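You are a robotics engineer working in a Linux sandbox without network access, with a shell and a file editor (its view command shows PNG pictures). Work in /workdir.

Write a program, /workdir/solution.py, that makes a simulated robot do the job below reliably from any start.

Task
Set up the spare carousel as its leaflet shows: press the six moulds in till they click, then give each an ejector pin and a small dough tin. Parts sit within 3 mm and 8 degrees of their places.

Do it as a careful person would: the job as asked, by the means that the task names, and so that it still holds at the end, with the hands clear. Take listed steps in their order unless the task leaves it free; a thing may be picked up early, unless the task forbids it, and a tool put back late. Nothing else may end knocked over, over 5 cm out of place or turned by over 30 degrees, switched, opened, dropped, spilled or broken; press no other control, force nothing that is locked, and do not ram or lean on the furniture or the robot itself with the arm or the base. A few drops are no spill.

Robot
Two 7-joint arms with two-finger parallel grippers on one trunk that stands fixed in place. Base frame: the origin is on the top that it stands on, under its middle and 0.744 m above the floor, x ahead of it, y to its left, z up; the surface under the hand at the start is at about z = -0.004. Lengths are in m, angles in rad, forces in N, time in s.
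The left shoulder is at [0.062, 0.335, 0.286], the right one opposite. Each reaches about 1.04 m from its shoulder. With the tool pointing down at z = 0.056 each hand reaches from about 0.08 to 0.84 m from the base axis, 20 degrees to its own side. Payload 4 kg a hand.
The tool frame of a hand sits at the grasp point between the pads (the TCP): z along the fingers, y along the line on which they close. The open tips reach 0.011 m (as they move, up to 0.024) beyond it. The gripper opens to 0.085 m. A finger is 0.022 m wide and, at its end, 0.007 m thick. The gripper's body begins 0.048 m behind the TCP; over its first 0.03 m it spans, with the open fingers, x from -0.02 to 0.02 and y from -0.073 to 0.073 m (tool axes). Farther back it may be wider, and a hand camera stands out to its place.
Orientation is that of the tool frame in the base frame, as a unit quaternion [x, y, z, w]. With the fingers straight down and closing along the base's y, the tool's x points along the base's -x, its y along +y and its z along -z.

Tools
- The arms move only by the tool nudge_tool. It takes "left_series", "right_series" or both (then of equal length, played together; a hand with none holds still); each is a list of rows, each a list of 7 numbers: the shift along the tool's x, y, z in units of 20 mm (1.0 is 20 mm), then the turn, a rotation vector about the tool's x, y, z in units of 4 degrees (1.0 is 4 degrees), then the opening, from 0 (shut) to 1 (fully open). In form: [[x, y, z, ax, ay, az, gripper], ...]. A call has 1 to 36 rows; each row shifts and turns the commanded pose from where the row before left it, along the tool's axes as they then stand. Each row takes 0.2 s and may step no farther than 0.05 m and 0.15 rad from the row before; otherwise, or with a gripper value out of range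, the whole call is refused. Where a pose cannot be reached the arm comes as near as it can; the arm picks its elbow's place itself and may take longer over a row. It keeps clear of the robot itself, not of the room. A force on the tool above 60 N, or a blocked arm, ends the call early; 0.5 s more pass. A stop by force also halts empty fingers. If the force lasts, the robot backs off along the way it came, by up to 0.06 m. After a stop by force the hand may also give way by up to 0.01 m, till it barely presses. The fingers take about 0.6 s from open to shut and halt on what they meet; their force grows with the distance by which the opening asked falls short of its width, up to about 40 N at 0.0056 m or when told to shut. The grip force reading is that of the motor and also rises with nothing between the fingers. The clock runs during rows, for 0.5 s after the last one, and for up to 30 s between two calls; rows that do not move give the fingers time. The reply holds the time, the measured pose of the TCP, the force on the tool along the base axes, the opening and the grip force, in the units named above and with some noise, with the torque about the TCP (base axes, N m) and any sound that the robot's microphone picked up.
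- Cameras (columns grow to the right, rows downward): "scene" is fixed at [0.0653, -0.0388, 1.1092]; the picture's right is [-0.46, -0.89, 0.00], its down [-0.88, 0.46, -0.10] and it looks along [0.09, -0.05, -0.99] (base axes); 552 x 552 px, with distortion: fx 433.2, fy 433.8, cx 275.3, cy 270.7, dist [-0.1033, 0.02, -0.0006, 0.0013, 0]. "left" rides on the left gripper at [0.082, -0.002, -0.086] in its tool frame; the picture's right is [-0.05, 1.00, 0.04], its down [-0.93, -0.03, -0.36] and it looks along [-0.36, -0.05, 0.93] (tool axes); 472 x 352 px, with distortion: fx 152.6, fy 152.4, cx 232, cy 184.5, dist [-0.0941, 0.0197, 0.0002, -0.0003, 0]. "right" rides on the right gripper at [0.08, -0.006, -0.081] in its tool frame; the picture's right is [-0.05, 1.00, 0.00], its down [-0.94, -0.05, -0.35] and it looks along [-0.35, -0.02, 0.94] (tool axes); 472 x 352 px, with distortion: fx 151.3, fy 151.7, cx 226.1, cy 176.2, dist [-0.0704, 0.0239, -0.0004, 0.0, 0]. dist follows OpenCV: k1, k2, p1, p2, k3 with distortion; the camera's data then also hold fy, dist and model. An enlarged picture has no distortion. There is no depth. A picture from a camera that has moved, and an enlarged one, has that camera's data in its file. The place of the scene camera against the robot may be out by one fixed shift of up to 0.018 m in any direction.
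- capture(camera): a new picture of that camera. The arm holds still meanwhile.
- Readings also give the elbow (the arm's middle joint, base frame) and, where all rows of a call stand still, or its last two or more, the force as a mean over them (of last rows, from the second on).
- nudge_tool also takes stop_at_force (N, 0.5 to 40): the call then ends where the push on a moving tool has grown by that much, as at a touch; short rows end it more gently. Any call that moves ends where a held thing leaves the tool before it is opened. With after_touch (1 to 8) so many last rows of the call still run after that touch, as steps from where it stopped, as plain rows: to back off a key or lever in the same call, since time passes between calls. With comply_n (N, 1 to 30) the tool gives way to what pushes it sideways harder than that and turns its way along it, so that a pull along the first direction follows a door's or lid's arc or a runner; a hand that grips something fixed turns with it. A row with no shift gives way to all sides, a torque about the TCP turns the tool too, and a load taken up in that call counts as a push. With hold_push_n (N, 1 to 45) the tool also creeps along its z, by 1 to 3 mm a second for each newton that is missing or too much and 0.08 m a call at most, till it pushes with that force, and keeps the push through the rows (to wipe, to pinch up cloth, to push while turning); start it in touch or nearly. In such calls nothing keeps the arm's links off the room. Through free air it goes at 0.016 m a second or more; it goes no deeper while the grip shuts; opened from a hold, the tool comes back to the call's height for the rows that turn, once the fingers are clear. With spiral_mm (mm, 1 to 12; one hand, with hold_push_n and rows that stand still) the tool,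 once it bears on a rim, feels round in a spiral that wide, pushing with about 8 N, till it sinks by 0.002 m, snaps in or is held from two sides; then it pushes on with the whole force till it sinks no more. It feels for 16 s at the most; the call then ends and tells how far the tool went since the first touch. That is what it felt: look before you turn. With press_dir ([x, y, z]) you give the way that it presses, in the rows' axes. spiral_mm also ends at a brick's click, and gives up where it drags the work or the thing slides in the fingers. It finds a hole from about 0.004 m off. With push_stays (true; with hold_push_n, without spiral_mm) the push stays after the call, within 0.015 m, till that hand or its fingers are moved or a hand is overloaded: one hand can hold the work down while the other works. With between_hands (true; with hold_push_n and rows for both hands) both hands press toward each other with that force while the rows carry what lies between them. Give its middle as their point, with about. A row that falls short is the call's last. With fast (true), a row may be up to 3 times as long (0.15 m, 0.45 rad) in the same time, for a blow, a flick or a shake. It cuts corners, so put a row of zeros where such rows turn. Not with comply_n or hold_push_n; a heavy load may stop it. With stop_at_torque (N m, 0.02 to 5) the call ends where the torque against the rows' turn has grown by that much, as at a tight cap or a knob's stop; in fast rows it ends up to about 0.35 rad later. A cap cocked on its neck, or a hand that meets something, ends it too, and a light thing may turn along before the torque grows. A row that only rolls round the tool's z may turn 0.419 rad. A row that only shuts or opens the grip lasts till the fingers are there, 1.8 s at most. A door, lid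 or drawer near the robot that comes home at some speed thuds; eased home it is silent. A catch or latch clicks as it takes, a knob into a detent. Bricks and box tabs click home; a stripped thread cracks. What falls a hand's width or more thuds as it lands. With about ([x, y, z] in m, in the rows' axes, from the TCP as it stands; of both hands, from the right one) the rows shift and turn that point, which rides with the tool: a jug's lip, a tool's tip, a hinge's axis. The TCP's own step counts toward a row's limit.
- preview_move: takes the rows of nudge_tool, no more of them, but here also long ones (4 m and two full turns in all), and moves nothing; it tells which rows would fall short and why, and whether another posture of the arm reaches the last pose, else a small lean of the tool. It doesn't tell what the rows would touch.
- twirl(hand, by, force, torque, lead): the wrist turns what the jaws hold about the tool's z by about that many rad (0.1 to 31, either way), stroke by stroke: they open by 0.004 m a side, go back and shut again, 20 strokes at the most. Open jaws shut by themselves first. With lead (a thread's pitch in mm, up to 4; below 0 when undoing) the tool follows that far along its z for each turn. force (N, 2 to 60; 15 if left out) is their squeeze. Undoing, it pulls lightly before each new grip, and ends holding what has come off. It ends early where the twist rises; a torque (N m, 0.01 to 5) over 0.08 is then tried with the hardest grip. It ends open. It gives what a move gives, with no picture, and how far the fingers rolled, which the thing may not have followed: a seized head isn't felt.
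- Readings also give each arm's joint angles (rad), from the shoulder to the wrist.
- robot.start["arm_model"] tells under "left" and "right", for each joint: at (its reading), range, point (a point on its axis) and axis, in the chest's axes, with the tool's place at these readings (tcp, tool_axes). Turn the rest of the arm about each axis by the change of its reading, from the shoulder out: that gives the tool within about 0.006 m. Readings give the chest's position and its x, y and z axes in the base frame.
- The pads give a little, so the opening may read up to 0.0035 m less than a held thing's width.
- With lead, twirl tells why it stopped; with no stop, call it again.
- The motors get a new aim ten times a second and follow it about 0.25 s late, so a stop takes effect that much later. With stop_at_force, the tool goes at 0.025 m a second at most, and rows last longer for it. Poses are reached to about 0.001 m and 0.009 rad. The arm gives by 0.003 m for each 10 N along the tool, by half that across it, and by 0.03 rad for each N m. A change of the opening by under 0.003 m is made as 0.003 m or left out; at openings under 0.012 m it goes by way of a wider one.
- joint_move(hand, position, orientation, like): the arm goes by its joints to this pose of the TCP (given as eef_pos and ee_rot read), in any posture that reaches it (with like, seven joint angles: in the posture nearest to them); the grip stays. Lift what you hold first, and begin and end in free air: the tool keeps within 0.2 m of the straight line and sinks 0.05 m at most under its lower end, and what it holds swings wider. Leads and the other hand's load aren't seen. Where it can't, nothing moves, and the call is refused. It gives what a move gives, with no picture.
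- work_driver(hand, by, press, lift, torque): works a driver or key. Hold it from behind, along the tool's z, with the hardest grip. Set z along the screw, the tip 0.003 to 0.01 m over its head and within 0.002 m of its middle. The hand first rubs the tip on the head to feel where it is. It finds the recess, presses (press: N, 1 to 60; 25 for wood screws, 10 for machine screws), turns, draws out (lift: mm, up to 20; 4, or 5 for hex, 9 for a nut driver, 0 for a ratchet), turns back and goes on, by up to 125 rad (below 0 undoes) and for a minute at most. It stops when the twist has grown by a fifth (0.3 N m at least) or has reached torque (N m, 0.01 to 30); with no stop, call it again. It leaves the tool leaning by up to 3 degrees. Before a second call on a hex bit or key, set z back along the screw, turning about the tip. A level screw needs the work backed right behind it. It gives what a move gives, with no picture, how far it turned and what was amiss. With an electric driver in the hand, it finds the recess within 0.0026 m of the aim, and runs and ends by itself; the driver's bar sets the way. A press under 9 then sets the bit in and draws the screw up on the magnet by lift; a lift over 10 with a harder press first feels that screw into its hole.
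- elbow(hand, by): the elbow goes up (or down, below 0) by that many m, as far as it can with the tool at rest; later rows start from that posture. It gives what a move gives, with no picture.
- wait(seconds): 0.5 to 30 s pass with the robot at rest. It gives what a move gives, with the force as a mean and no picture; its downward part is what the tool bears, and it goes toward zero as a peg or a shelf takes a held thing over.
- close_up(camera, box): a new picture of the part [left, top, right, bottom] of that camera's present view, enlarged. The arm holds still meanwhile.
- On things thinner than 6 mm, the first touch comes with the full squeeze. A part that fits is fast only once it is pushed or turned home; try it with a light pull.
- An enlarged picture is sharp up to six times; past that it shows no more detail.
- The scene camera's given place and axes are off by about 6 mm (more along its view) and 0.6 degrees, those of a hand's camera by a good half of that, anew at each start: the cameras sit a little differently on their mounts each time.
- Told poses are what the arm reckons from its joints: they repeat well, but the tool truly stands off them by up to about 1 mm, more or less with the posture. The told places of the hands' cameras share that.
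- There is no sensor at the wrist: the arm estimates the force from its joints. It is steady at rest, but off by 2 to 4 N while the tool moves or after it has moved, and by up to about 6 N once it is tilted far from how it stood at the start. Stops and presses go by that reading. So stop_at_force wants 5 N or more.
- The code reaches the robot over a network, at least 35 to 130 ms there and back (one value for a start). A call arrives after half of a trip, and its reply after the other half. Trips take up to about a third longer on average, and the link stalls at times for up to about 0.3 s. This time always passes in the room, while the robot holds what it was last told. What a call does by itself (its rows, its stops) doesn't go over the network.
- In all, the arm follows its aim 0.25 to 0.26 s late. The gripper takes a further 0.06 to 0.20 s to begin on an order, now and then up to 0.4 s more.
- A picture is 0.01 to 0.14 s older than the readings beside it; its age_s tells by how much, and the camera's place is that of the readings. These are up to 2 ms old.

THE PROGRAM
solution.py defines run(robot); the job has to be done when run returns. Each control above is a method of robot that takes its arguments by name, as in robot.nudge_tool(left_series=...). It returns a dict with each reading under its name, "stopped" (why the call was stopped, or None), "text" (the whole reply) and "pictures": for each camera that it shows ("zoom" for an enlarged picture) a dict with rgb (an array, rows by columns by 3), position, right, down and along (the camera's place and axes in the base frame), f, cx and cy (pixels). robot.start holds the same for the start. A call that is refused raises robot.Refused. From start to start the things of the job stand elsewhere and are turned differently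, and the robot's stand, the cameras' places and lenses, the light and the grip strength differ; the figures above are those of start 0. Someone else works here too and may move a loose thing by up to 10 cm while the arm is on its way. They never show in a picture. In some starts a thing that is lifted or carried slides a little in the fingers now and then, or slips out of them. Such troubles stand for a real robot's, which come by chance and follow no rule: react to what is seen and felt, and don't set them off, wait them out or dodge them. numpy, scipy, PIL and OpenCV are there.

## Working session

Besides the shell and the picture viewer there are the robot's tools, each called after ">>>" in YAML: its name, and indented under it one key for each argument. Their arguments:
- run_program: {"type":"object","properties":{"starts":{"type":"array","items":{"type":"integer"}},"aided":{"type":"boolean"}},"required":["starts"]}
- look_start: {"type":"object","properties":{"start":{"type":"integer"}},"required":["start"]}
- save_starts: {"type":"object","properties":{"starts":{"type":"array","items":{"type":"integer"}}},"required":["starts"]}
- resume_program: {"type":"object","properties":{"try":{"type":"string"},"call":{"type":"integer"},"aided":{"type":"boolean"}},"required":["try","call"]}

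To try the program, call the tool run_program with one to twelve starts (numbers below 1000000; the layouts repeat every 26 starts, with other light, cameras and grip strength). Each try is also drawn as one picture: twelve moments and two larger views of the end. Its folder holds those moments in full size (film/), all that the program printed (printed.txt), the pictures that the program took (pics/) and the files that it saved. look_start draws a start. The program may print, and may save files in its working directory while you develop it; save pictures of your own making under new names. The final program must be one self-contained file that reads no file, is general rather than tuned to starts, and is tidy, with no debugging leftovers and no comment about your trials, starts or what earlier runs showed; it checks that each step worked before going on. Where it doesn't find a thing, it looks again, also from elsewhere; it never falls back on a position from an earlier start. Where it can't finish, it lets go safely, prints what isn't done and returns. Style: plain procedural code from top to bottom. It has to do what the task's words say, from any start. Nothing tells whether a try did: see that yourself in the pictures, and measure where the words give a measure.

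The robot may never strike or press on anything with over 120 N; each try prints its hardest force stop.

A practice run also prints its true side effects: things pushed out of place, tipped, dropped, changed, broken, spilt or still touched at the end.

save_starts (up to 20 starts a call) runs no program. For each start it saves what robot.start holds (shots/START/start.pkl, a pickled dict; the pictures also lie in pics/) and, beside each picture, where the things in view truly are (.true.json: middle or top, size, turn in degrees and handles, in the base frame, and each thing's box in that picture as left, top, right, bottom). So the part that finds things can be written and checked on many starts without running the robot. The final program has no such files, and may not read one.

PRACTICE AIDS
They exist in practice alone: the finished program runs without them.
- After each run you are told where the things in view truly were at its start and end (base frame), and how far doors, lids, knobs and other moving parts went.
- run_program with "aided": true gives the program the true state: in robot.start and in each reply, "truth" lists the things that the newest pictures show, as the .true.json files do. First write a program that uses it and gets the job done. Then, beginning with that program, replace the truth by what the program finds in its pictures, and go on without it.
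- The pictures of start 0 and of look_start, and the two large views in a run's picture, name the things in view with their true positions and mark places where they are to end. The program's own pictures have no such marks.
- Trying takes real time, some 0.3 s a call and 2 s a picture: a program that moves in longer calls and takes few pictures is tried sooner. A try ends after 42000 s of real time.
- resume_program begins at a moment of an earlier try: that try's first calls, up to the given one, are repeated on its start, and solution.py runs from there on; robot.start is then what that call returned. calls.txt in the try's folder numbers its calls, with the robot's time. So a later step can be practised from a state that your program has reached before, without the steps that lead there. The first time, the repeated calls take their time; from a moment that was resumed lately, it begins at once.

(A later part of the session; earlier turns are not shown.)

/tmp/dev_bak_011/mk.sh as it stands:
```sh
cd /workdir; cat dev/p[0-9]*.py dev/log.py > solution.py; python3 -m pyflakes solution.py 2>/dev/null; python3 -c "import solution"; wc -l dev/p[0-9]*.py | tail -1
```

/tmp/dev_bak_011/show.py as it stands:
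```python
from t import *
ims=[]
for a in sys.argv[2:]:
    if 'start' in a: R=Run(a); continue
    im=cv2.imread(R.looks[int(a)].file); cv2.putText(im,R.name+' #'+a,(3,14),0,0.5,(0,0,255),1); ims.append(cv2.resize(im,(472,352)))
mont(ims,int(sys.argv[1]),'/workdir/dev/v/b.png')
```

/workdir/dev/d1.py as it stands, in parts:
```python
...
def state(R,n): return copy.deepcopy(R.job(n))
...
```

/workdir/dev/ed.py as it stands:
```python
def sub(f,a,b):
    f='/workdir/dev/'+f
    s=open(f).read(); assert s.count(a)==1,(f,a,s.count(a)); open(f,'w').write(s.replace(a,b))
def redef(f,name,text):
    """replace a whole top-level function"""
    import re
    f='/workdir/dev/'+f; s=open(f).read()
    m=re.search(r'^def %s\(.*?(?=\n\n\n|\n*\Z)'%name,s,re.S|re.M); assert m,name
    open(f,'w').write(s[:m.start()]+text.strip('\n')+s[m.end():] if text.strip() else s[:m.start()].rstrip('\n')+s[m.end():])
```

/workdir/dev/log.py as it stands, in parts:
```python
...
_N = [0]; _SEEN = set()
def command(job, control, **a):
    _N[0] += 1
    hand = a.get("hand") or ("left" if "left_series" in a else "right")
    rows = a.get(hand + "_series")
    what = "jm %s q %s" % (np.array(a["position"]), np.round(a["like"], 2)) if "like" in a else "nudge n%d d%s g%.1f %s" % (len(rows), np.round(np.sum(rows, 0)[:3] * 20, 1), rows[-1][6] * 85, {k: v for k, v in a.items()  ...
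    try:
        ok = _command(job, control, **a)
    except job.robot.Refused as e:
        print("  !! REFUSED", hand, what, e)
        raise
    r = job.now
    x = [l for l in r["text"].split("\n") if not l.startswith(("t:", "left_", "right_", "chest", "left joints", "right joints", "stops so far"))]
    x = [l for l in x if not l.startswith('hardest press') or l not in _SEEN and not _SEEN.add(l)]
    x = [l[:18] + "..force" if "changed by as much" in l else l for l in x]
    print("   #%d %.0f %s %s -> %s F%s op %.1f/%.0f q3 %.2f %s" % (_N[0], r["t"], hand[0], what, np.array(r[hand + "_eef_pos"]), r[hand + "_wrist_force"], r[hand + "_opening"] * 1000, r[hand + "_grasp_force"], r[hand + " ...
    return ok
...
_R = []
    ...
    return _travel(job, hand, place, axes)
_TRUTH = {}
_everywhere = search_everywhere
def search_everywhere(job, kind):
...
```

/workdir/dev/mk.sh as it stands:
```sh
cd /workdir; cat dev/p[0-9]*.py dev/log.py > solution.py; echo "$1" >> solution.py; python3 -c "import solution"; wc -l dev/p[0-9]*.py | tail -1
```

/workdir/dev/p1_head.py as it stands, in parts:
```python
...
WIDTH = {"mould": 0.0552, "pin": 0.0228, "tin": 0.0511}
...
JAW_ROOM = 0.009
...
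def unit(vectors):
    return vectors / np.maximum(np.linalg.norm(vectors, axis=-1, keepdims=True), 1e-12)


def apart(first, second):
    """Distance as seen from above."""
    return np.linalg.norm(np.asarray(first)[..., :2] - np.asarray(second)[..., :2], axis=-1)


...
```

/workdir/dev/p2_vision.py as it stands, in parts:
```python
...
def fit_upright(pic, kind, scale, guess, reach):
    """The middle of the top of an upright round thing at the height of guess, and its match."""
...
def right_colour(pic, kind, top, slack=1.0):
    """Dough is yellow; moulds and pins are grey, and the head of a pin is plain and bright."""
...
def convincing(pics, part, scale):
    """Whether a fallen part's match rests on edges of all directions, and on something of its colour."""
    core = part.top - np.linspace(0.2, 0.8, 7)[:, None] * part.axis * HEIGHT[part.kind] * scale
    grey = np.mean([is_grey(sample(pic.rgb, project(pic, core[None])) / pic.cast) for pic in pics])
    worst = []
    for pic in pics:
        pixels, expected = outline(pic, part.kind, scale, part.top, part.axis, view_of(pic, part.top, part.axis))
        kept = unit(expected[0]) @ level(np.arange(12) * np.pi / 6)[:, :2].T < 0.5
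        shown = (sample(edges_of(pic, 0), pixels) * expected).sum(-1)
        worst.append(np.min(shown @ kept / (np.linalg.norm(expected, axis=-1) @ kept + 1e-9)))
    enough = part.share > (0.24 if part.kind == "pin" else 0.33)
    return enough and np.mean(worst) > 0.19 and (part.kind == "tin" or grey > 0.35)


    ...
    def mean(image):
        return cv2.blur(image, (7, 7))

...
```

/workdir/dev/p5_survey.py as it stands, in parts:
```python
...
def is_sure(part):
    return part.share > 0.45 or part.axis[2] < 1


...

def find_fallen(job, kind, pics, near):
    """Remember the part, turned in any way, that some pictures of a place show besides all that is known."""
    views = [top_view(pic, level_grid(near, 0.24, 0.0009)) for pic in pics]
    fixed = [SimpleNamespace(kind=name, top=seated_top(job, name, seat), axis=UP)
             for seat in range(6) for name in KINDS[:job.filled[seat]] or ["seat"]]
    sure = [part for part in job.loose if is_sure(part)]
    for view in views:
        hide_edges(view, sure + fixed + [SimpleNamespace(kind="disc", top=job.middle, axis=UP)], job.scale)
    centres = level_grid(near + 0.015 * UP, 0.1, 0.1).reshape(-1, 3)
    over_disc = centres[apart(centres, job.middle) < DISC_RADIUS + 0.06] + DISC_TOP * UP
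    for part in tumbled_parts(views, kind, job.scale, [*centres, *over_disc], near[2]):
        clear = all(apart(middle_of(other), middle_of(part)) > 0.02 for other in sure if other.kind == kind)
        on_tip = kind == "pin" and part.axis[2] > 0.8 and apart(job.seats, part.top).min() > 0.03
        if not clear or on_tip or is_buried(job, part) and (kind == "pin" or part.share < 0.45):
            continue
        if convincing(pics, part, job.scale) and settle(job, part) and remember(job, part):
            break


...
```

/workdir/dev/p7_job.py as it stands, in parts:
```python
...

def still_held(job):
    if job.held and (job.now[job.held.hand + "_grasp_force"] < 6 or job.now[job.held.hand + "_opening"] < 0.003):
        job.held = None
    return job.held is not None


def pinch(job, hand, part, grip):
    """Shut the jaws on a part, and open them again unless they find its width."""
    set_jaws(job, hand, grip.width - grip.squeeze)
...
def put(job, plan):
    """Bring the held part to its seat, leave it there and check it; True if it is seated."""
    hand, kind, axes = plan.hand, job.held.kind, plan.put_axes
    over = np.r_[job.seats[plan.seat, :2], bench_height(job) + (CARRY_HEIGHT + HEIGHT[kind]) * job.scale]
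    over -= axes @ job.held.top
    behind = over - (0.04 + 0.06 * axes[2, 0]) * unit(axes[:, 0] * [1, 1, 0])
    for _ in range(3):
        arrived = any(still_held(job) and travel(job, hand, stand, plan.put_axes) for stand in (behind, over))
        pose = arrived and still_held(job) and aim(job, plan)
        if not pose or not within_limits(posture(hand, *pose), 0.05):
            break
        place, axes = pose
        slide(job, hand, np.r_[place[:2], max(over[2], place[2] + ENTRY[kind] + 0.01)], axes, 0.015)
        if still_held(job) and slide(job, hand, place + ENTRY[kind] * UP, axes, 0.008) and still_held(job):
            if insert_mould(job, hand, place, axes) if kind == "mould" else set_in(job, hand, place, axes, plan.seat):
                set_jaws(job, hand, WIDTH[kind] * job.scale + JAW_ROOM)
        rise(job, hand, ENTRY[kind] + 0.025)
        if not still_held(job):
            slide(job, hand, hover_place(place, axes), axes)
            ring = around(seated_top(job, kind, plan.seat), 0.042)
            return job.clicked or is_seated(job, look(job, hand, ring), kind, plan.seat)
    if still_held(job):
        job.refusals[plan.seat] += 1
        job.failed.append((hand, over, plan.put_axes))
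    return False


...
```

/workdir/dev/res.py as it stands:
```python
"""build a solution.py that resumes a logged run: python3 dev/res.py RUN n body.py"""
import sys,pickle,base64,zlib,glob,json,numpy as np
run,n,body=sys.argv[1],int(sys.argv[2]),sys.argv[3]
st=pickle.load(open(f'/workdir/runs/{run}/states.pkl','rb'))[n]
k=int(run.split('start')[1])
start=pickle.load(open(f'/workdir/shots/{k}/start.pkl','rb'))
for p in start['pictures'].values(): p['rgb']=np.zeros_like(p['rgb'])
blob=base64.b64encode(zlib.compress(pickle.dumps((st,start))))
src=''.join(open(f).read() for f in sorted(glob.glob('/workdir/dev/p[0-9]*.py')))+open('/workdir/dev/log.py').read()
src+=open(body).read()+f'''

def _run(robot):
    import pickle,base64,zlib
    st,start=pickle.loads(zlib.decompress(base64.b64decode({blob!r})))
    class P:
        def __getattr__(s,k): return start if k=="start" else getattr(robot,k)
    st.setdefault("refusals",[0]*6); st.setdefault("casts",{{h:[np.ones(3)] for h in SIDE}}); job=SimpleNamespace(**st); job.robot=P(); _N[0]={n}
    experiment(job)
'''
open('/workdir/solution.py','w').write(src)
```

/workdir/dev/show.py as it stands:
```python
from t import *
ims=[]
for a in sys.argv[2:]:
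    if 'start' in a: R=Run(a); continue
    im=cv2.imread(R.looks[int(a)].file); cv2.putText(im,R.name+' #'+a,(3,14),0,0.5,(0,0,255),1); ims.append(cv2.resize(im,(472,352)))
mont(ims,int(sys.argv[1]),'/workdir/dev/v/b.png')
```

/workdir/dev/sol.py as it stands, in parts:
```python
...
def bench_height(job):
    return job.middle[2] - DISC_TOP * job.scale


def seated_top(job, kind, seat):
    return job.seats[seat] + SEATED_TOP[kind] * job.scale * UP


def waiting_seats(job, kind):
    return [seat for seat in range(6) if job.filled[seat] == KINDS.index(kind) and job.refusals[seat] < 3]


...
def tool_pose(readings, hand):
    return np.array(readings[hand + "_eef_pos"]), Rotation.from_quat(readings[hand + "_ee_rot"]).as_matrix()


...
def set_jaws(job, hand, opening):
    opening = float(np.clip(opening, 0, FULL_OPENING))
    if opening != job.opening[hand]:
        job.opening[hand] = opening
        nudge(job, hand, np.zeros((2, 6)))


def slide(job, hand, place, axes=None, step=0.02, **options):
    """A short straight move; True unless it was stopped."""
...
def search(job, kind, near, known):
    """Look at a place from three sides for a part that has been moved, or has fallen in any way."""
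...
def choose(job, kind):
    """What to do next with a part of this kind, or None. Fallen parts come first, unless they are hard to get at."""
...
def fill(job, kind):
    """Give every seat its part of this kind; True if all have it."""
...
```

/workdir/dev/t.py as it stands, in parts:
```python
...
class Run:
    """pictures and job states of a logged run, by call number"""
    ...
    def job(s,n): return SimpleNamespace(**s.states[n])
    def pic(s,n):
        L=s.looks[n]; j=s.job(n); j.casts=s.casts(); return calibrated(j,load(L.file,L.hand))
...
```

```bash
cd /workdir/dev && cat > e.py <<'EOF'
from ed import *
sub('p5_survey.py','''    sure = [part for part in job.loose if is_sure(part)]
    for view in views:
''','''    fixed = [part for part in fixed if not is_covered(job, kind, pics, part)]
    sure = [part for part in job.loose if is_sure(part)]
    for view in views:
''')
sub('p5_survey.py','''def find_fallen(''','''def is_covered(job, kind, pics, part):
    """Whether something seems to lie on a seat that waits for its next part, or on what is in that seat."""
    waiting = any(apart(job.seats[seat], part.top) < 0.01 for seat in waiting_seats(job, kind))
    return waiting and np.median([fit_upright(pic, part.kind, job.scale, part.top, 0.002)[1] for pic in pics]) < 0.33


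def find_fallen(''')
EOF
python3 e.py; cat > q.py <<'EOF'
from d1 import *
R=Run('026_start215'); job=state(R,534); pics=[R.pic(n) for n in (530,532,534)]
for s in waiting_seats(job,'tin'):
    for k in ('mould','pin'): print(s,k,[round(fit_upright(p,k,job.scale,seated_top(job,k,s),0.002)[1],2) for p in pics])
tp=S.tumbled_parts
def f(*a):
    r=tp(*a); print([(round(p.share,2),p.top,p.axis.round(2)) for p in r[:3]]); return r
S.tumbled_parts=f
t=time.time(); find_fallen(job,'tin',pics,np.r_[0.3425,-0.357,bench_height(job)]); print(time.time()-t,[(p.top,p.axis,p.share) for p in job.loose])
p=choose(job,'tin'); print(p.part.top,p.seat,p.risk,p.hand)
EOF
python3 q.py; cd ..; sed -n '/^PLAN #317/,/^FOUND/p' runs/026_start208/printed.txt | cut -c1-230|head -18; cd dev; python3 show.py 3 026_start208 319 322 329 331 333
```

```text
3 mould [np.float64(0.35), np.float64(0.31), np.float64(0.39)]
3 pin [np.float64(0.24), np.float64(0.22), np.float64(0.06)]
4 mould [np.float64(0.49), np.float64(0.54), np.float64(0.47)]
4 pin [np.float64(0.65), np.float64(0.78), np.float64(0.65)]
[(np.float64(0.26), array([ 0.4501, -0.5004, -0.0215]), array([ 0.23, -0.92,  0.32])), (np.float64(0.26), array([ 0.4502, -0.5004, -0.0213]), array([ 0.23, -0.92,  0.31])), (np.float64(0.26), array([ 0.3976, -0.4987,  0.0085]), array([ 0.2 , -0.85,  0.49]))]
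48.02565550804138 [(array([ 0.3846, -0.6535,  0.0105]), array([0., 0., 1.]), np.float64(0.7005327185945981))]
[ 0.3846 -0.6535  0.0105] 4 0.00014734681543452594 right
PLAN #317 pin [1, 1, 1, 2, 2, 1] left [ 0.4721 -0.1602  0.0331]  seat 2 tilt -0 lean -0 cost 0.01 4.4s
   #318 522 l jm [ 0.47   -0.1484  0.1482] q [0.86 0.9  0.   0.97 0.   1.28 0.53] -> [ 0.4705 -0.1478  0.1476] F[0.9, 1.0, -0.1] op 32.0/0 q3 -0.03 
   #319 look
  AGAIN d [ 0.1  -0.25  0.  ]  0.50
   #320 524 l nudge n5 d[12.8  0.5 46.4] g31.9  -> [ 0.4714 -0.1614  0.1012] F[1.5, 2.5, -1.4] op 32.0/0 q3 -0.03 
   #321 525 l nudge n5 d[-0.8 -0.9 18. ] g31.9 {'stop_at_force': 6} -> [ 0.4729 -0.1599  0.0839] F[0.5, 0.4, -1.9] op 32.0/0 q3 -0.03 
   #322 look
  AGAIN d [-0.7  0.1  0. ]  0.59
   #323 527 l nudge n2 d[ 0.2  1.5 17.7] g31.9  -> [ 0.471  -0.1604  0.0656] F[0.5, 1.9, -0.1] op 32.0/0 q3 -0.03 
   #324 528 l nudge n5 d[ 0.  -0.4 17.4] g31.9 {'stop_at_force': 6} -> [ 0.4716 -0.1596  0.048 ] F[0.2, 2.8, -0.4] op 32.0/0 q3 -0.03 
   #325 530 l nudge n2 d[0. 0. 0.] g14.9  -> [ 0.4716 -0.1604  0.0489] F[-0.2, 0.9, -0.4] op 22.4/50 q3 -0.03 
   #326 532 l nudge n7 d[  0.    0.1 -91.8] g14.9  -> [ 0.4717 -0.1601  0.1401] F[0.4, 2.2, -1.5] op 22.4/0 q3 -0.04 
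TAKE FAILED #326 mould  | pin 73,88(0.60) 464,315(0.38) 47,-108(0.63) 507,150(0.53) | tin 369,-502(0.62) 260,-472(0.68) 304,-591(0.65) 188,-468(0.56) 190,-541(0.63) 232,-595(0.74)
SEARCH #326 pin [ 0.4717 -0.1601  0.1401]
   #327 535 l jm [0.5486 0.3951 0.298 ] q [-0.14  0.45 -0.02  1.3   0.02  1.39  0.26] -> [0.5484 0.3954 0.2978] F[0.6, 1.5, -1.7] op 22.4/50 q3 -0.01 
   #328 538 l jm [0.187  0.6019 0.37  ] q [-1.13 -0.03 -0.    1.69 -0.    1.48 -0.  ] -> [0.1868 0.6016 0.3698] F[1.6, 2.1, -1.0] op 22.4/51 q3 0.15 
   #329 541 r jm [ 0.3695 -0.5066  0.3241] q [-0.48  0.12  0.04  1.68 -0.    1.35 -0.82] -> [ 0.3701 -0.5065  0.3242] F[-3.1, 0.3, -1.0] op 65.2/0 q3 0.04 
   #330 544 r jm [ 0.4268 -0.154   0.27  ] q [ 0.45  0.27  0.    1.66 -0.    1.21 -1.66] -> [ 0.4271 -0.1536  0.2696] F[-0.7, 0.4, -0.7] op 65.2/0 q3 0.00 Traceback (most recent call last):
  File "/workdir/dev/show.py", line 5, in <module>
    im=cv2.imread(R.looks[int(a)].file); cv2.putText(im,R.name+' #'+a,(3,14),0,0.5,(0,0,255),1); ims.append(cv2.resize(im,(472,352)))
                  ~~~~~~~^^^^^^^^
KeyError: 329
```

```bash
cd /workdir/dev && cat > e.py <<'EOF'
from ed import *
sub('p5_survey.py','for pic in pics]) < 0.33','for pic in pics]) < 0.42')
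redef('p7_job.py','still_held','''def still_held(job):
    """Whether the part is still in the fingers; a slack grip is read a second time, as the part may only have slid."""
    if job.held and job.now[job.held.hand + "_grasp_force"] < 6:
        command(job, job.robot.wait, seconds=1.0)
    if job.held and (job.now[job.held.hand + "_grasp_force"] < 6 or job.now[job.held.hand + "_opening"] < 0.003):
        job.held = None
    return job.held is not None
''')
sub('log.py','hand = a.get("hand") or ("left" if "left_series" in a else "right")','hand = a.get("hand") or ("left" if "left_series" in a else job.held.hand if "seconds" in a else "right")')
sub('p2_vision.py','''    return enough and np.mean(worst) > 0.19 and (part.kind == "tin" or grey > 0.35)''','''    dough = part.axis[2] < 0.8 or any(right_colour(pic, "tin", part.top) for pic in pics)
    return enough and np.mean(worst) > 0.19 and (dough if part.kind == "tin" else grey > 0.35)''')
EOF
python3 e.py; python3 q.py
```

```text
3 mould [np.float64(0.35), np.float64(0.31), np.float64(0.39)]
3 pin [np.float64(0.24), np.float64(0.22), np.float64(0.06)]
4 mould [np.float64(0.49), np.float64(0.54), np.float64(0.47)]
4 pin [np.float64(0.65), np.float64(0.78), np.float64(0.65)]
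[(np.float64(0.68), array([ 0.3506, -0.3553,  0.0685]), array([ 0.23, -0.23,  0.95])), (np.float64(0.68), array([ 0.3505, -0.3553,  0.0684]), array([ 0.25, -0.22,  0.94])), (np.float64(0.68), array([ 0.3506, -0.3553,  0.0684]), array([ 0.23, -0.23,  0.95]))]
44.400251150131226 [(array([ 0.3846, -0.6535,  0.0105]), array([0., 0., 1.]), np.float64(0.7005327185945981)), (array([ 0.3506, -0.3553,  0.0685]), array([ 0.2345, -0.2266,  0.9453]), np.float64(0.6825026857573829))]
[ 0.3506 -0.3553  0.0685] 4 0.006824097378061154 right
```

>>> save_starts:
  starts: [215]

```text
shots/215: start.pkl, pics/000_scene.true.json, pics/000_right.true.json, pics/000_left.true.json
```

```bash
cd /workdir && cat > dev/x2.py <<'EOF'
def experiment(job):
    search(job,"tin",np.array([0.3425,-0.357,0]),job.loose)
    fill(job,"tin"); print(job.filled)
EOF
python3 dev/res.py 026_start215 527 dev/x2.py
```

```text
(no output)
```

>>> resume_program:
  try: "026_start215"
  call: 527

```text
start 215: the program ran to its end; ended at 945 s after 27 calls; force stops 0; side effects: none; picture: runs/028_start215/film.png
truly, at the start (base frame, m): steel ejector pin middle [0.49, -0.328, 0.013], turned 99.0 degrees; small dough tin middle [0.349, -0.55, 0.003], turned 86.0 degrees; steel ejector pin middle [0.46, 0.055, 0.008], turned -107.0 degrees; small dough tin middle [0.383, -0.653, 0.003], turned 50.0 degrees; steel ejector pin middle [0.567, -0.388, 0.008], turned 41.0 degrees; small dough tin middle [0.431, -0.53, 0.003], turned -178.0 degrees; steel ejector pin middle [0.206, -0.383, 0.008], turned 177.0 degrees; small dough tin middle [0.454, -0.646, 0.003], turned 106.0 degrees; steel ejector pin middle [0.197, -0.264, 0.008], turned 166.0 degrees; small dough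 tin middle [0.501, -0.541, 0.003], turned 68.0 degrees; steel ejector pin middle [0.217, -0.102, 0.008], turned 54.0 degrees; small dough tin middle [0.522, -0.612, 0.003], turned -38.0 degrees; small nylon mould middle [0.06, -0.176, 0.006], turned 166.0 degrees; small nylon mould middle [0.099, -0.019, 0.006], turned 179.0 degrees; small nylon mould middle [0.345, -0.056, 0.006], turned -85.0 degrees; small nylon mould middle [0.198, -0.002, 0.006], turned -31.0 degrees
truly, at the end (base frame, m): steel ejector pin middle [0.395, -0.226, 0.031], turned 139.0 degrees; small dough tin middle [0.354, -0.358, 0.057], turned -160.0 degrees; steel ejector pin middle [0.43, -0.383, 0.031], turned -162.0 degrees; small dough tin middle [0.43, -0.382, 0.057], turned 80.0 degrees; steel ejector pin middle [0.489, -0.328, 0.031], turned 88.0 degrees; small dough tin middle [0.489, -0.328, 0.057], turned -150.0 degrees; steel ejector pin middle [0.471, -0.25, 0.031], turned 34.0 degrees; small dough tin middle [0.394, -0.227, 0.057], turned 166.0 degrees; steel ejector pin middle [0.335, -0.281, 0.031], turned 162.0 degrees; small dough tin middle [0.471, -0.25, 0.057], turned 109.0 degrees; steel ejector pin middle [0.354, -0.359, 0.031], turned 67.0 degrees; small dough tin middle [0.336, -0.28, 0.057], turned 3.0 degrees; small nylon mould middle [0.353, -0.359, 0.042], turned 86.0 degrees; small nylon mould middle [0.43, -0.383, 0.042], turned 150.0 degrees; small nylon mould middle [0.489, -0.328, 0.042], turned -121.0 degrees; small nylon mould middle [0.395, -0.226, 0.042], turned -81.0 degrees
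 0.7279  0.5929] axis [ 0.0031 -0.0032 -1.    ] [ 0.0027  0.0017 -1.    ] share 0.64
AIM target [-0.25 -0.05  0.  ]
   #547 936 r nudge n3 d[39.8 -0.6 -0.2] g46.6  -> [ 0.4304 -0.3828  0.1114] F[0.5, 0.4, 0.0] op 50.0/17 q3 0.00 
   #548 937 r nudge n2 d[ 0.  -0.1 12.1] g46.6  -> [ 0.4309 -0.3827  0.0997] F[0.4, -0.4, 1.3] op 50.0/17 q3 0.00 
   #549 940 r nudge n10 d[-0.5  0.1 18.4] g46.6 {'stop_at_force': 5} -> [ 0.4304 -0.3827  0.0813] F[1.1, -1.8, 0.9] op 50.0/17 q3 -0.01 
   #550 941 r nudge n2 d[0. 0. 0.] g58.6  -> [ 0.4305 -0.3827  0.0813] F[0.6, -0.8, 0.1] op 58.8/0 q3 -0.01 
   #551 942 r nudge n3 d[ -0.3  -0.3 -43. ] g58.6  -> [ 0.4301 -0.3828  0.1247] F[0.6, -1.0, 0.1] op 58.8/0 q3 -0.01 
   #552 944 r {'seconds': 1.0} -> [ 0.43   -0.3828  0.1242] F[0.6, -1.0, 0.2] op 58.8/0 q3 -0.01 
   #553 945 r nudge n3 d[-11.8  -0.4 -57. ] g58.6  -> [ 0.4183 -0.3798  0.1813] F[1.3, -1.0, 0.6] op 58.8/0 q3 -0.00 
   #554 look
SEATED tin [0.   0.45 0.  ] 0.78
[3, 3, 3, 3, 3, 3]
END #554
=========================================================================================================================================================================================================================================================================================================================================================================================================================================================================================================================================================================================================================================================================================================================================================================================================================================================================================================================================================================================================================================================================================================================================================================================================================================================================================================================================================================================================================================================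===================================================================================================
```

```bash
cd /workdir/dev && cat > e.py <<'EOF'
from ed import *
sub('p7_job.py','''                set_jaws(job, hand, WIDTH[kind] * job.scale + JAW_ROOM)
''','''                job.held = None
                set_jaws(job, hand, WIDTH[kind] * job.scale + JAW_ROOM)
''')
sub('log.py','_TRUTH = {}\n','''_aim = aim
def aim(job, plan):
    """let go of parts just over their seats on purpose, to practise recovery"""
    pose = _aim(job, plan); rng = _R[0]; hand = plan.hand
    if pose and rng.random() < ASKEW[job.held.kind]:
        here = tool_pose(job.now, hand)[0]; off = rng.uniform(0.004, 0.024)
        slide(job, hand, np.r_[pose[0][:2], here[2]] + off * unit((here - pose[0]) * [1, 1, 0]))
        print("DROPPING #%d off %.3f" % (_N[0], off))
        set_jaws(job, hand, job.now[hand + "_opening"] + 0.008)
    return pose
ASKEW = {"mould": 0, "pin": 0, "tin": 0}
_TRUTH = {}
''')
EOF
python3 e.py; cd ..; sh dev/mk.sh 'ASKEW={"mould":.35,"pin":.35,"tin":.45}; SHORT=True'
```

```text
 1601 total
```

>>> run_program:
  starts: [225,226,227,228]

```text
start 225: the program ran to its end; ended at 1253 s after 605 calls; force stops 0; side effects: none; picture: runs/029_start225/film.png
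truly, at the start (base frame, m): steel ejector pin middle [0.129, 0.124, 0.01], turned 150.0 degrees; small dough tin middle [0.276, -0.24, 0.004], turned -82.0 degrees; steel ejector pin middle [0.143, -0.202, 0.01], turned -161.0 degrees; small dough tin middle [0.285, -0.324, 0.004], turned 143.0 degrees; steel ejector pin middle [0.433, 0.195, 0.01], turned -44.0 degrees; small dough tin middle [0.368, -0.234, 0.004], turned -169.0 degrees; steel ejector pin middle [0.209, -0.052, 0.01], turned -67.0 degrees; small dough tin middle [0.381, -0.323, 0.004], turned 59.0 degrees; steel ejector pin middle [0.275, 0.177, 0.01], turned 76.0 degrees; small dough tin middle [0.449, -0.203, 0.004], turned -55.0 degrees; steel ejector pin middle [0.355, 0.295, 0.01], turned 156.0 degrees; small dough tin middle [0.472, -0.285, 0.004], turned -174.0 degrees; small nylon mould middle [0.162, 0.167, 0.008], turned -90.0 degrees; small nylon mould middle [0.103, 0.225, 0.008], turned 50.0 degrees; small nylon mould middle [0.13, -0.044, 0.008], turned -97.0 degrees; small nylon mould middle [0.254, 0.254, 0.008], turned -153.0 degrees
truly, at the end (base frame, m): steel ejector pin middle [0.411, -0.017, 0.033], turned 165.0 degrees; small dough tin middle [0.264, -0.254, 0.004], turned -81.0 degrees; small dough tin middle [0.271, -0.028, 0.059], turned -169.0 degrees; small dough tin middle [0.419, -0.098, 0.059], turned 90.0 degrees; steel ejector pin middle [0.271, -0.029, 0.033], turned 55.0 degrees; small dough tin middle [0.409, -0.016, 0.061], turned -39.0 degrees; steel ejector pin middle [0.279, -0.11, 0.033], turned 108.0 degrees; small dough tin middle [0.279, -0.11, 0.059], turned 176.0 degrees; small nylon mould middle [0.412, -0.016, 0.044], turned -118.0 degrees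; small nylon mould middle [0.279, -0.11, 0.044], turned 0.0 degrees; small nylon mould middle [0.419, -0.097, 0.044], turned -123.0 degrees; small nylon mould middle [0.338, 0.018, 0.044], turned 177.0 degrees; small nylon mould middle [0.147, 0.16, 0.018], turned -88.0 degrees; small nylon mould middle [0.271, -0.029, 0.044], turned 17.0 degrees; push bar middle [0.191, 0.659, 0.013], turned -137.0 degrees; bar rest middle [0.191, 0.659, -0.001], turned -137.0 degrees
242 r nudge n2 d[0. 0. 0.] g59.5  -> [ 0.2798 -0.1081  0.0829] F[0.5, 2.7, -0.4] op 59.9/0 q3 -0.04 
   #600 1243 r nudge n3 d[ -0.1  -0.2 -43. ] g59.5  -> [ 0.2797 -0.1085  0.126 ] F[-0.2, 1.0, -1.2] op 59.9/0 q3 -0.06 
   #601 1244 r nudge n3 d[-12.6  -0.2 -56.8] g59.5  -> [ 0.2716 -0.1175  0.1828] F[0.0, 1.8, -0.7] op 59.9/0 q3 -0.07 
   #602 look
SEATED tin [0.3 0.7 0. ] 0.76
   #603 1247 r jm [ 0.3734 -0.3218  0.2407] q [-0.01  0.1  -0.04  1.99  0.01  1.06  0.05] -> [ 0.3741 -0.3224  0.2405] F[-0.8, 3.0, -1.0] op 59.9/0 q3 0.02 
   #604 1250 r jm [ 0.294  -0.5389  0.3041] q [-0.75  0.03 -0.02  1.84  0.    1.27  0.03] -> [ 0.2931 -0.5394  0.3041] F[-0.4, 2.6, -0.2] op 59.9/0 q3 0.26 
   #605 1253 r jm [ 0.0863 -0.6289  0.37  ] q [-1.48 -0.03 -0.    1.69 -0.    1.48 -0.  ] -> [ 0.0858 -0.6286  0.3703] F[0.2, 2.8, -0.2] op 59.9/0 q3 0.22 
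Not done: 1 of the six seats lack their mould.
Not done: 1 of the six seats lack their pin.
Not done: 1 of the six seats lack their tin.
END #605
============================================================================================================================================================================================================================================================================================================================================================================================================================================================================================================================================================================================================================================================================================================================================================================================================================================================================================================================================================================================================================================================================================================================================================================================================================================================================================================================================================================================================================================================================================================================================================

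start 226: the program ran to its end; ended at 3835 s after 1456 calls; force stops 0; side effects: none; picture: runs/029_start226/film.png
truly, at the start (base frame, m): steel ejector pin middle [0.108, -0.003, 0.009], turned -154.0 degrees; small dough tin middle [0.201, -0.404, 0.003], turned 118.0 degrees; steel ejector pin middle [0.175, -0.186, 0.009], turned -7.0 degrees; small dough tin middle [0.245, -0.482, 0.003], turned 44.0 degrees; steel ejector pin middle [0.576, -0.012, 0.009], turned 150.0 degrees; small dough tin middle [0.325, -0.368, 0.003], turned -66.0 degrees; steel ejector pin middle [0.142, -0.139, 0.009], turned 135.0 degrees; small dough tin middle [0.308, -0.45, 0.003], turned 127.0 degrees; steel ejector pin middle [0.456, -0.164, 0.009], turned -175.0 degrees; small dough tin middle [0.407, -0.366, 0.003], turned -15.0 degrees; steel ejector pin middle [0.521, 0.152, 0.009], turned -12.0 degrees; small dough tin middle [0.422, -0.446, 0.003], turned -126.0 degrees; small nylon mould middle [0.229, 0.054, 0.007], turned -71.0 degrees; small nylon mould middle [0.161, 0.189, 0.007], turned 6.0 degrees; small nylon mould middle [0.322, 0.028, 0.007], turned -113.0 degrees; small nylon mould middle [0.352, 0.134, 0.007], turned 163.0 degrees
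truly, at the end (base frame, m): small dough tin middle [0.201, -0.404, 0.003], turned 118.0 degrees; steel ejector pin middle [0.388, -0.255, 0.059], turned -4.0 degrees; small dough tin middle [0.269, -0.286, 0.051], turned -177.0 degrees; steel ejector pin middle [0.323, -0.136, 0.055], turned 111.0 degrees; small dough tin middle [0.217, -0.31, -0.001], turned -107.0 degrees; steel ejector pin middle [0.314, -0.292, 0.056], turned 98.0 degrees; small dough tin middle [0.258, -0.16, 0.058], turned -123.0 degrees; small dough tin middle [0.276, -0.395, 0.003], turned -125.0 degrees; steel ejector pin middle [0.394, -0.175, 0.052], turned -77.0 degrees; small dough tin middle [0.251, -0.239, 0.058], turned -25.0 degrees; small nylon mould middle [0.317, -0.286, 0.043], turned -97.0 degrees; small nylon mould middle [0.251, -0.24, 0.043], turned 37.0 degrees; small nylon mould middle [0.39, -0.252, 0.043], turned -153.0 degrees; small nylon mould middle [0.258, -0.16, 0.043], turned 142.0 degrees; small nylon mould middle [0.331, -0.126, 0.043], turned 158.0 degrees; small nylon mould middle [0.397, -0.172, 0.043], turned 104.0 degrees
 0.07 
   #1452 3826 r nudge n5 d[ 8.7 -1.3 16.2] g58.9 {'stop_at_force': 6} -> [ 0.2743 -0.3966  0.0189] F[-0.7, -0.4, -1.4] op 59.2/0 q3 0.07 ['stopped in row 5 (..force']
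   #1453 3828 r nudge n2 d[ 2.9 -1.   6.6] g58.9 {'stop_at_force': 6} -> [ 0.2741 -0.396   0.019 ] F[0.7, -2.9, 0.1] op 59.2/0 q3 0.07 ['stopped in row 2 (..force']
   #1454 3829 r nudge n6 d[-40.2   4.3 -75.4] g58.9  -> [ 0.2741 -0.3962  0.1046] F[-0.4, -3.1, -3.2] op 59.2/0 q3 0.06 
TAKE FAILED #1454 mould  | pin  | tin 201,-402(0.58) 218,-308(0.65) 271,-397(0.45 ax[-0.02 -0.06 -1.  ])
STAGE FAILED tin
   #1455 3832 r jm [ 0.2472 -0.5538  0.2227] q [-0.75  0.23  0.03  1.92  0.1   1.22  0.07] -> [ 0.2467 -0.5541  0.2228] F[-1.1, -2.9, -2.4] op 59.2/0 q3 0.06 
   #1456 3835 r jm [ 0.0863 -0.6289  0.37  ] q [-1.48 -0.03 -0.    1.69 -0.    1.48 -0.  ] -> [ 0.0862 -0.6287  0.3699] F[0.6, -3.6, -2.1] op 59.2/0 q3 0.20 
Not done: 3 of the six seats lack their pin.
Not done: 4 of the six seats lack their tin.
END #1456
============================================================================================================================================================================================================================================================================================================================================================================================================================================================================================================================================================================================================================================================================================================================================================================================================================================================================================================================================================================================================================================================================================================================================================================================================================================================================================================================================================================================================================================================================================================================================================

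start 227: the program ran to its end; ended at 1272 s after 578 calls; force stops 0; side effects: none; picture: runs/029_start227/film.png
truly, at the start (base frame, m): steel ejector pin middle [0.29, -0.511, 0.012], turned -30.0 degrees; small dough tin middle [0.204, -0.798, 0.007], turned 43.0 degrees; steel ejector pin middle [0.085, -0.478, 0.012], turned -75.0 degrees; small dough tin middle [0.206, -0.89, 0.007], turned 26.0 degrees; steel ejector pin middle [0.302, -0.24, 0.012], turned 69.0 degrees; small dough tin middle [0.324, -0.795, 0.007], turned -3.0 degrees; steel ejector pin middle [0.473, -0.518, 0.012], turned 135.0 degrees; small dough tin middle [0.291, -0.861, 0.007], turned -44.0 degrees; steel ejector pin middle [0.247, -0.675, 0.012], turned -65.0 degrees; small dough tin middle [0.385, -0.778, 0.007], turned -27.0 degrees; steel ejector pin middle [0.443, -0.348, 0.012], turned 58.0 degrees; small dough tin middle [0.382, -0.889, 0.007], turned 162.0 degrees; small nylon mould middle [0.182, -0.613, 0.011], turned -60.0 degrees; small nylon mould middle [0.173, -0.41, 0.011], turned -74.0 degrees; small nylon mould middle [0.566, -0.323, 0.011], turned -22.0 degrees; small nylon mould middle [0.367, -0.354, 0.011], turned -81.0 degrees
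truly, at the end (base frame, m): steel ejector pin middle [0.457, -0.655, 0.036], turned -35.0 degrees; small dough tin middle [0.456, -0.655, 0.062], turned 73.0 degrees; steel ejector pin middle [0.389, -0.701, 0.063], turned -129.0 degrees; small dough tin middle [0.372, -0.541, 0.062], turned 75.0 degrees; steel ejector pin middle [0.373, -0.542, 0.036], turned 24.0 degrees; small dough tin middle [0.324, -0.795, 0.007], turned -3.0 degrees; steel ejector pin middle [0.448, -0.574, 0.036], turned -131.0 degrees; small dough tin middle [0.447, -0.574, 0.062], turned -4.0 degrees; steel ejector pin middle [0.271, -0.687, 0.002], turned 25.0 degrees; small dough tin middle [0.384, -0.778, 0.007], turned -27.0 degrees; steel ejector pin middle [0.316, -0.671, 0.036], turned -13.0 degrees; small dough tin middle [0.316, -0.671, 0.062], turned 172.0 degrees; small nylon mould middle [0.457, -0.655, 0.047], turned -22.0 degrees; small nylon mould middle [0.317, -0.672, 0.047], turned 171.0 degrees; small nylon mould middle [0.307, -0.59, 0.047], turned 120.0 degrees; small nylon mould middle [0.392, -0.704, 0.047], turned -111.0 degrees
 n3 d[40.4 -0.2 -0.1] g47.6  -> [ 0.3743 -0.5432  0.1166] F[-0.7, -0.5, -1.7] op 49.9/18 q3 0.01 
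   #572 1263 r nudge n2 d[-0.7 -0.8 12.4] g47.6  -> [ 0.3736 -0.5418  0.1053] F[2.5, 1.3, -0.2] op 49.9/18 q3 0.01 
   #573 1265 r nudge n10 d[ 0.6  0.1 19.1] g47.6 {'stop_at_force': 5} -> [ 0.3746 -0.5426  0.0865] F[2.9, 1.7, 1.3] op 49.9/17 q3 0.02 
   #574 1266 r nudge n2 d[0. 0. 0.] g59.6  -> [ 0.3746 -0.5425  0.0864] F[2.7, 1.7, -1.0] op 60.1/0 q3 0.02 
   #575 1267 r nudge n3 d[ -0.2   0.  -43. ] g59.6  -> [ 0.3745 -0.5422  0.1287] F[1.5, 1.5, -0.4] op 60.1/0 q3 0.02 
   #576 1269 r nudge n3 d[-12.4   0.3 -57.4] g59.6  -> [ 0.3639 -0.5359  0.1864] F[1.4, -0.4, -0.2] op 60.1/0 q3 0.03 
   #577 look
SEATED tin [-0.3   0.25  0.  ] 0.78
   #578 1272 r jm [ 0.0863 -0.6289  0.37  ] q [-1.48 -0.03 -0.    1.69 -0.    1.48 -0.  ] -> [ 0.0859 -0.6287  0.3703] F[2.3, 0.9, 0.3] op 60.1/0 q3 0.18 
Not done: 2 of the six seats lack their pin.
Not done: 2 of the six seats lack their tin.
END #578
===========================================================================================================================================================================================================================================================================================================================================================================================================================================================================================================================================================================================================================================================================================================================================================================================================================================================================================================================================================================================================================================================================================================================================================================================================================================================================================================================================================================================================================================================================================================================================================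=

start 228: the program ran to its end; ended at 1438 s after 680 calls; force stops 0; side effects: none; picture: runs/029_start228/film.png
truly, at the start (base frame, m): steel ejector pin middle [0.091, -0.058, 0.016], turned 122.0 degrees; small dough tin middle [0.24, -0.266, 0.008], turned 48.0 degrees; steel ejector pin middle [0.129, 0.162, 0.016], turned -173.0 degrees; small dough tin middle [0.249, -0.369, 0.008], turned -159.0 degrees; steel ejector pin middle [0.172, -0.11, 0.016], turned -21.0 degrees; small dough tin middle [0.334, -0.282, 0.008], turned -146.0 degrees; steel ejector pin middle [0.581, 0.233, 0.016], turned -173.0 degrees; small dough tin middle [0.317, -0.353, 0.008], turned 6.0 degrees; steel ejector pin middle [0.224, 0.082, 0.016], turned -19.0 degrees; small dough tin middle [0.401, -0.268, 0.008], turned 53.0 degrees; steel ejector pin middle [0.082, 0.146, 0.016], turned 74.0 degrees; small dough tin middle [0.427, -0.333, 0.008], turned 31.0 degrees; small nylon mould middle [0.138, 0.077, 0.014], turned -57.0 degrees; small nylon mould middle [0.299, 0.31, 0.014], turned 179.0 degrees; small nylon mould middle [0.34, 0.191, 0.014], turned -143.0 degrees; small nylon mould middle [0.374, 0.293, 0.014], turned -109.0 degrees
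truly, at the end (base frame, m): small dough tin middle [0.24, -0.267, 0.008], turned 49.0 degrees; steel ejector pin middle [0.414, -0.022, 0.041], turned -163.0 degrees; small dough tin middle [0.342, 0.034, 0.072], turned -52.0 degrees; small dough tin middle [0.414, -0.023, 0.071], turned 176.0 degrees; steel ejector pin middle [0.278, -0.082, 0.053], turned 32.0 degrees; small dough tin middle [0.396, -0.112, 0.071], turned 47.0 degrees; small dough tin middle [0.258, 0.005, 0.071], turned 73.0 degrees; steel ejector pin middle [0.259, 0.006, 0.041], turned 60.0 degrees; small dough tin middle [0.312, -0.143, 0.071], turned 113.0 degrees; small nylon mould middle [0.413, -0.023, 0.054], turned -66.0 degrees; small nylon mould middle [0.311, -0.143, 0.054], turned 146.0 degrees; small nylon mould middle [0.242, -0.084, 0.054], turned -152.0 degrees; small nylon mould middle [0.397, -0.112, 0.054], turned -159.0 degrees; small nylon mould middle [0.344, 0.036, 0.054], turned -97.0 degrees; small nylon mould middle [0.258, 0.005, 0.054], turned -158.0 degrees; white piston middle [0.288, 0.504, 0.045], turned -152.0 degrees
#674 1428 r nudge n3 d[ -8.9   0.2 -42.1] g63.9  -> [0.3451 0.0378 0.1726] F[-2.1, -0.2, 0.3] op 64.0/0 q3 -0.01 
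   #675 1428 r nudge n2 d[  4.9  -0.1 -23.7] g63.9  -> [0.3502 0.0455 0.195 ] F[-0.6, -0.6, -1.5] op 64.0/0 q3 -0.02 
   #676 look
SEATED tin [0.3 0.2 0. ] 0.47
   #677 1432 r jm [ 0.4845 -0.2823  0.2704] q [ 0.1   0.41 -0.01  1.46 -0.    1.4  -0.02] -> [ 0.4846 -0.2827  0.2703] F[-0.6, 1.6, 0.0] op 64.0/0 q3 -0.01 
   #678 1434 r jm [ 0.3445 -0.5625  0.3293] q [-0.69  0.19 -0.01  1.57 -0.    1.44 -0.01] -> [ 0.3442 -0.5625  0.3292] F[-0.2, 0.7, 0.2] op 64.0/0 q3 0.01 
   #679 1437 r jm [ 0.0863 -0.6289  0.37  ] q [-1.48 -0.03 -0.    1.69 -0.    1.48 -0.  ] -> [ 0.0867 -0.6285  0.3699] F[0.8, -1.5, 0.5] op 64.0/0 q3 0.04 
   #680 1438 r jm [ 0.0863 -0.6289  0.37  ] q [-1.48 -0.03 -0.    1.69 -0.    1.48 -0.  ] -> [ 0.0867 -0.6288  0.3698] F[0.6, -1.2, 0.2] op 64.0/0 q3 0.04 
Not done: 1 of the six seats lack their pin.
Not done: 1 of the six seats lack their tin.
END #680
============================================================================================================================================================================================================================================================================================================================================================================================================================================================================================================================================================================================================================================================================================================================================================================================================================================================================================================================================================================================================================================================================================================================================================================================================================================================================================================================================================================================================================================================================================================================================================
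```

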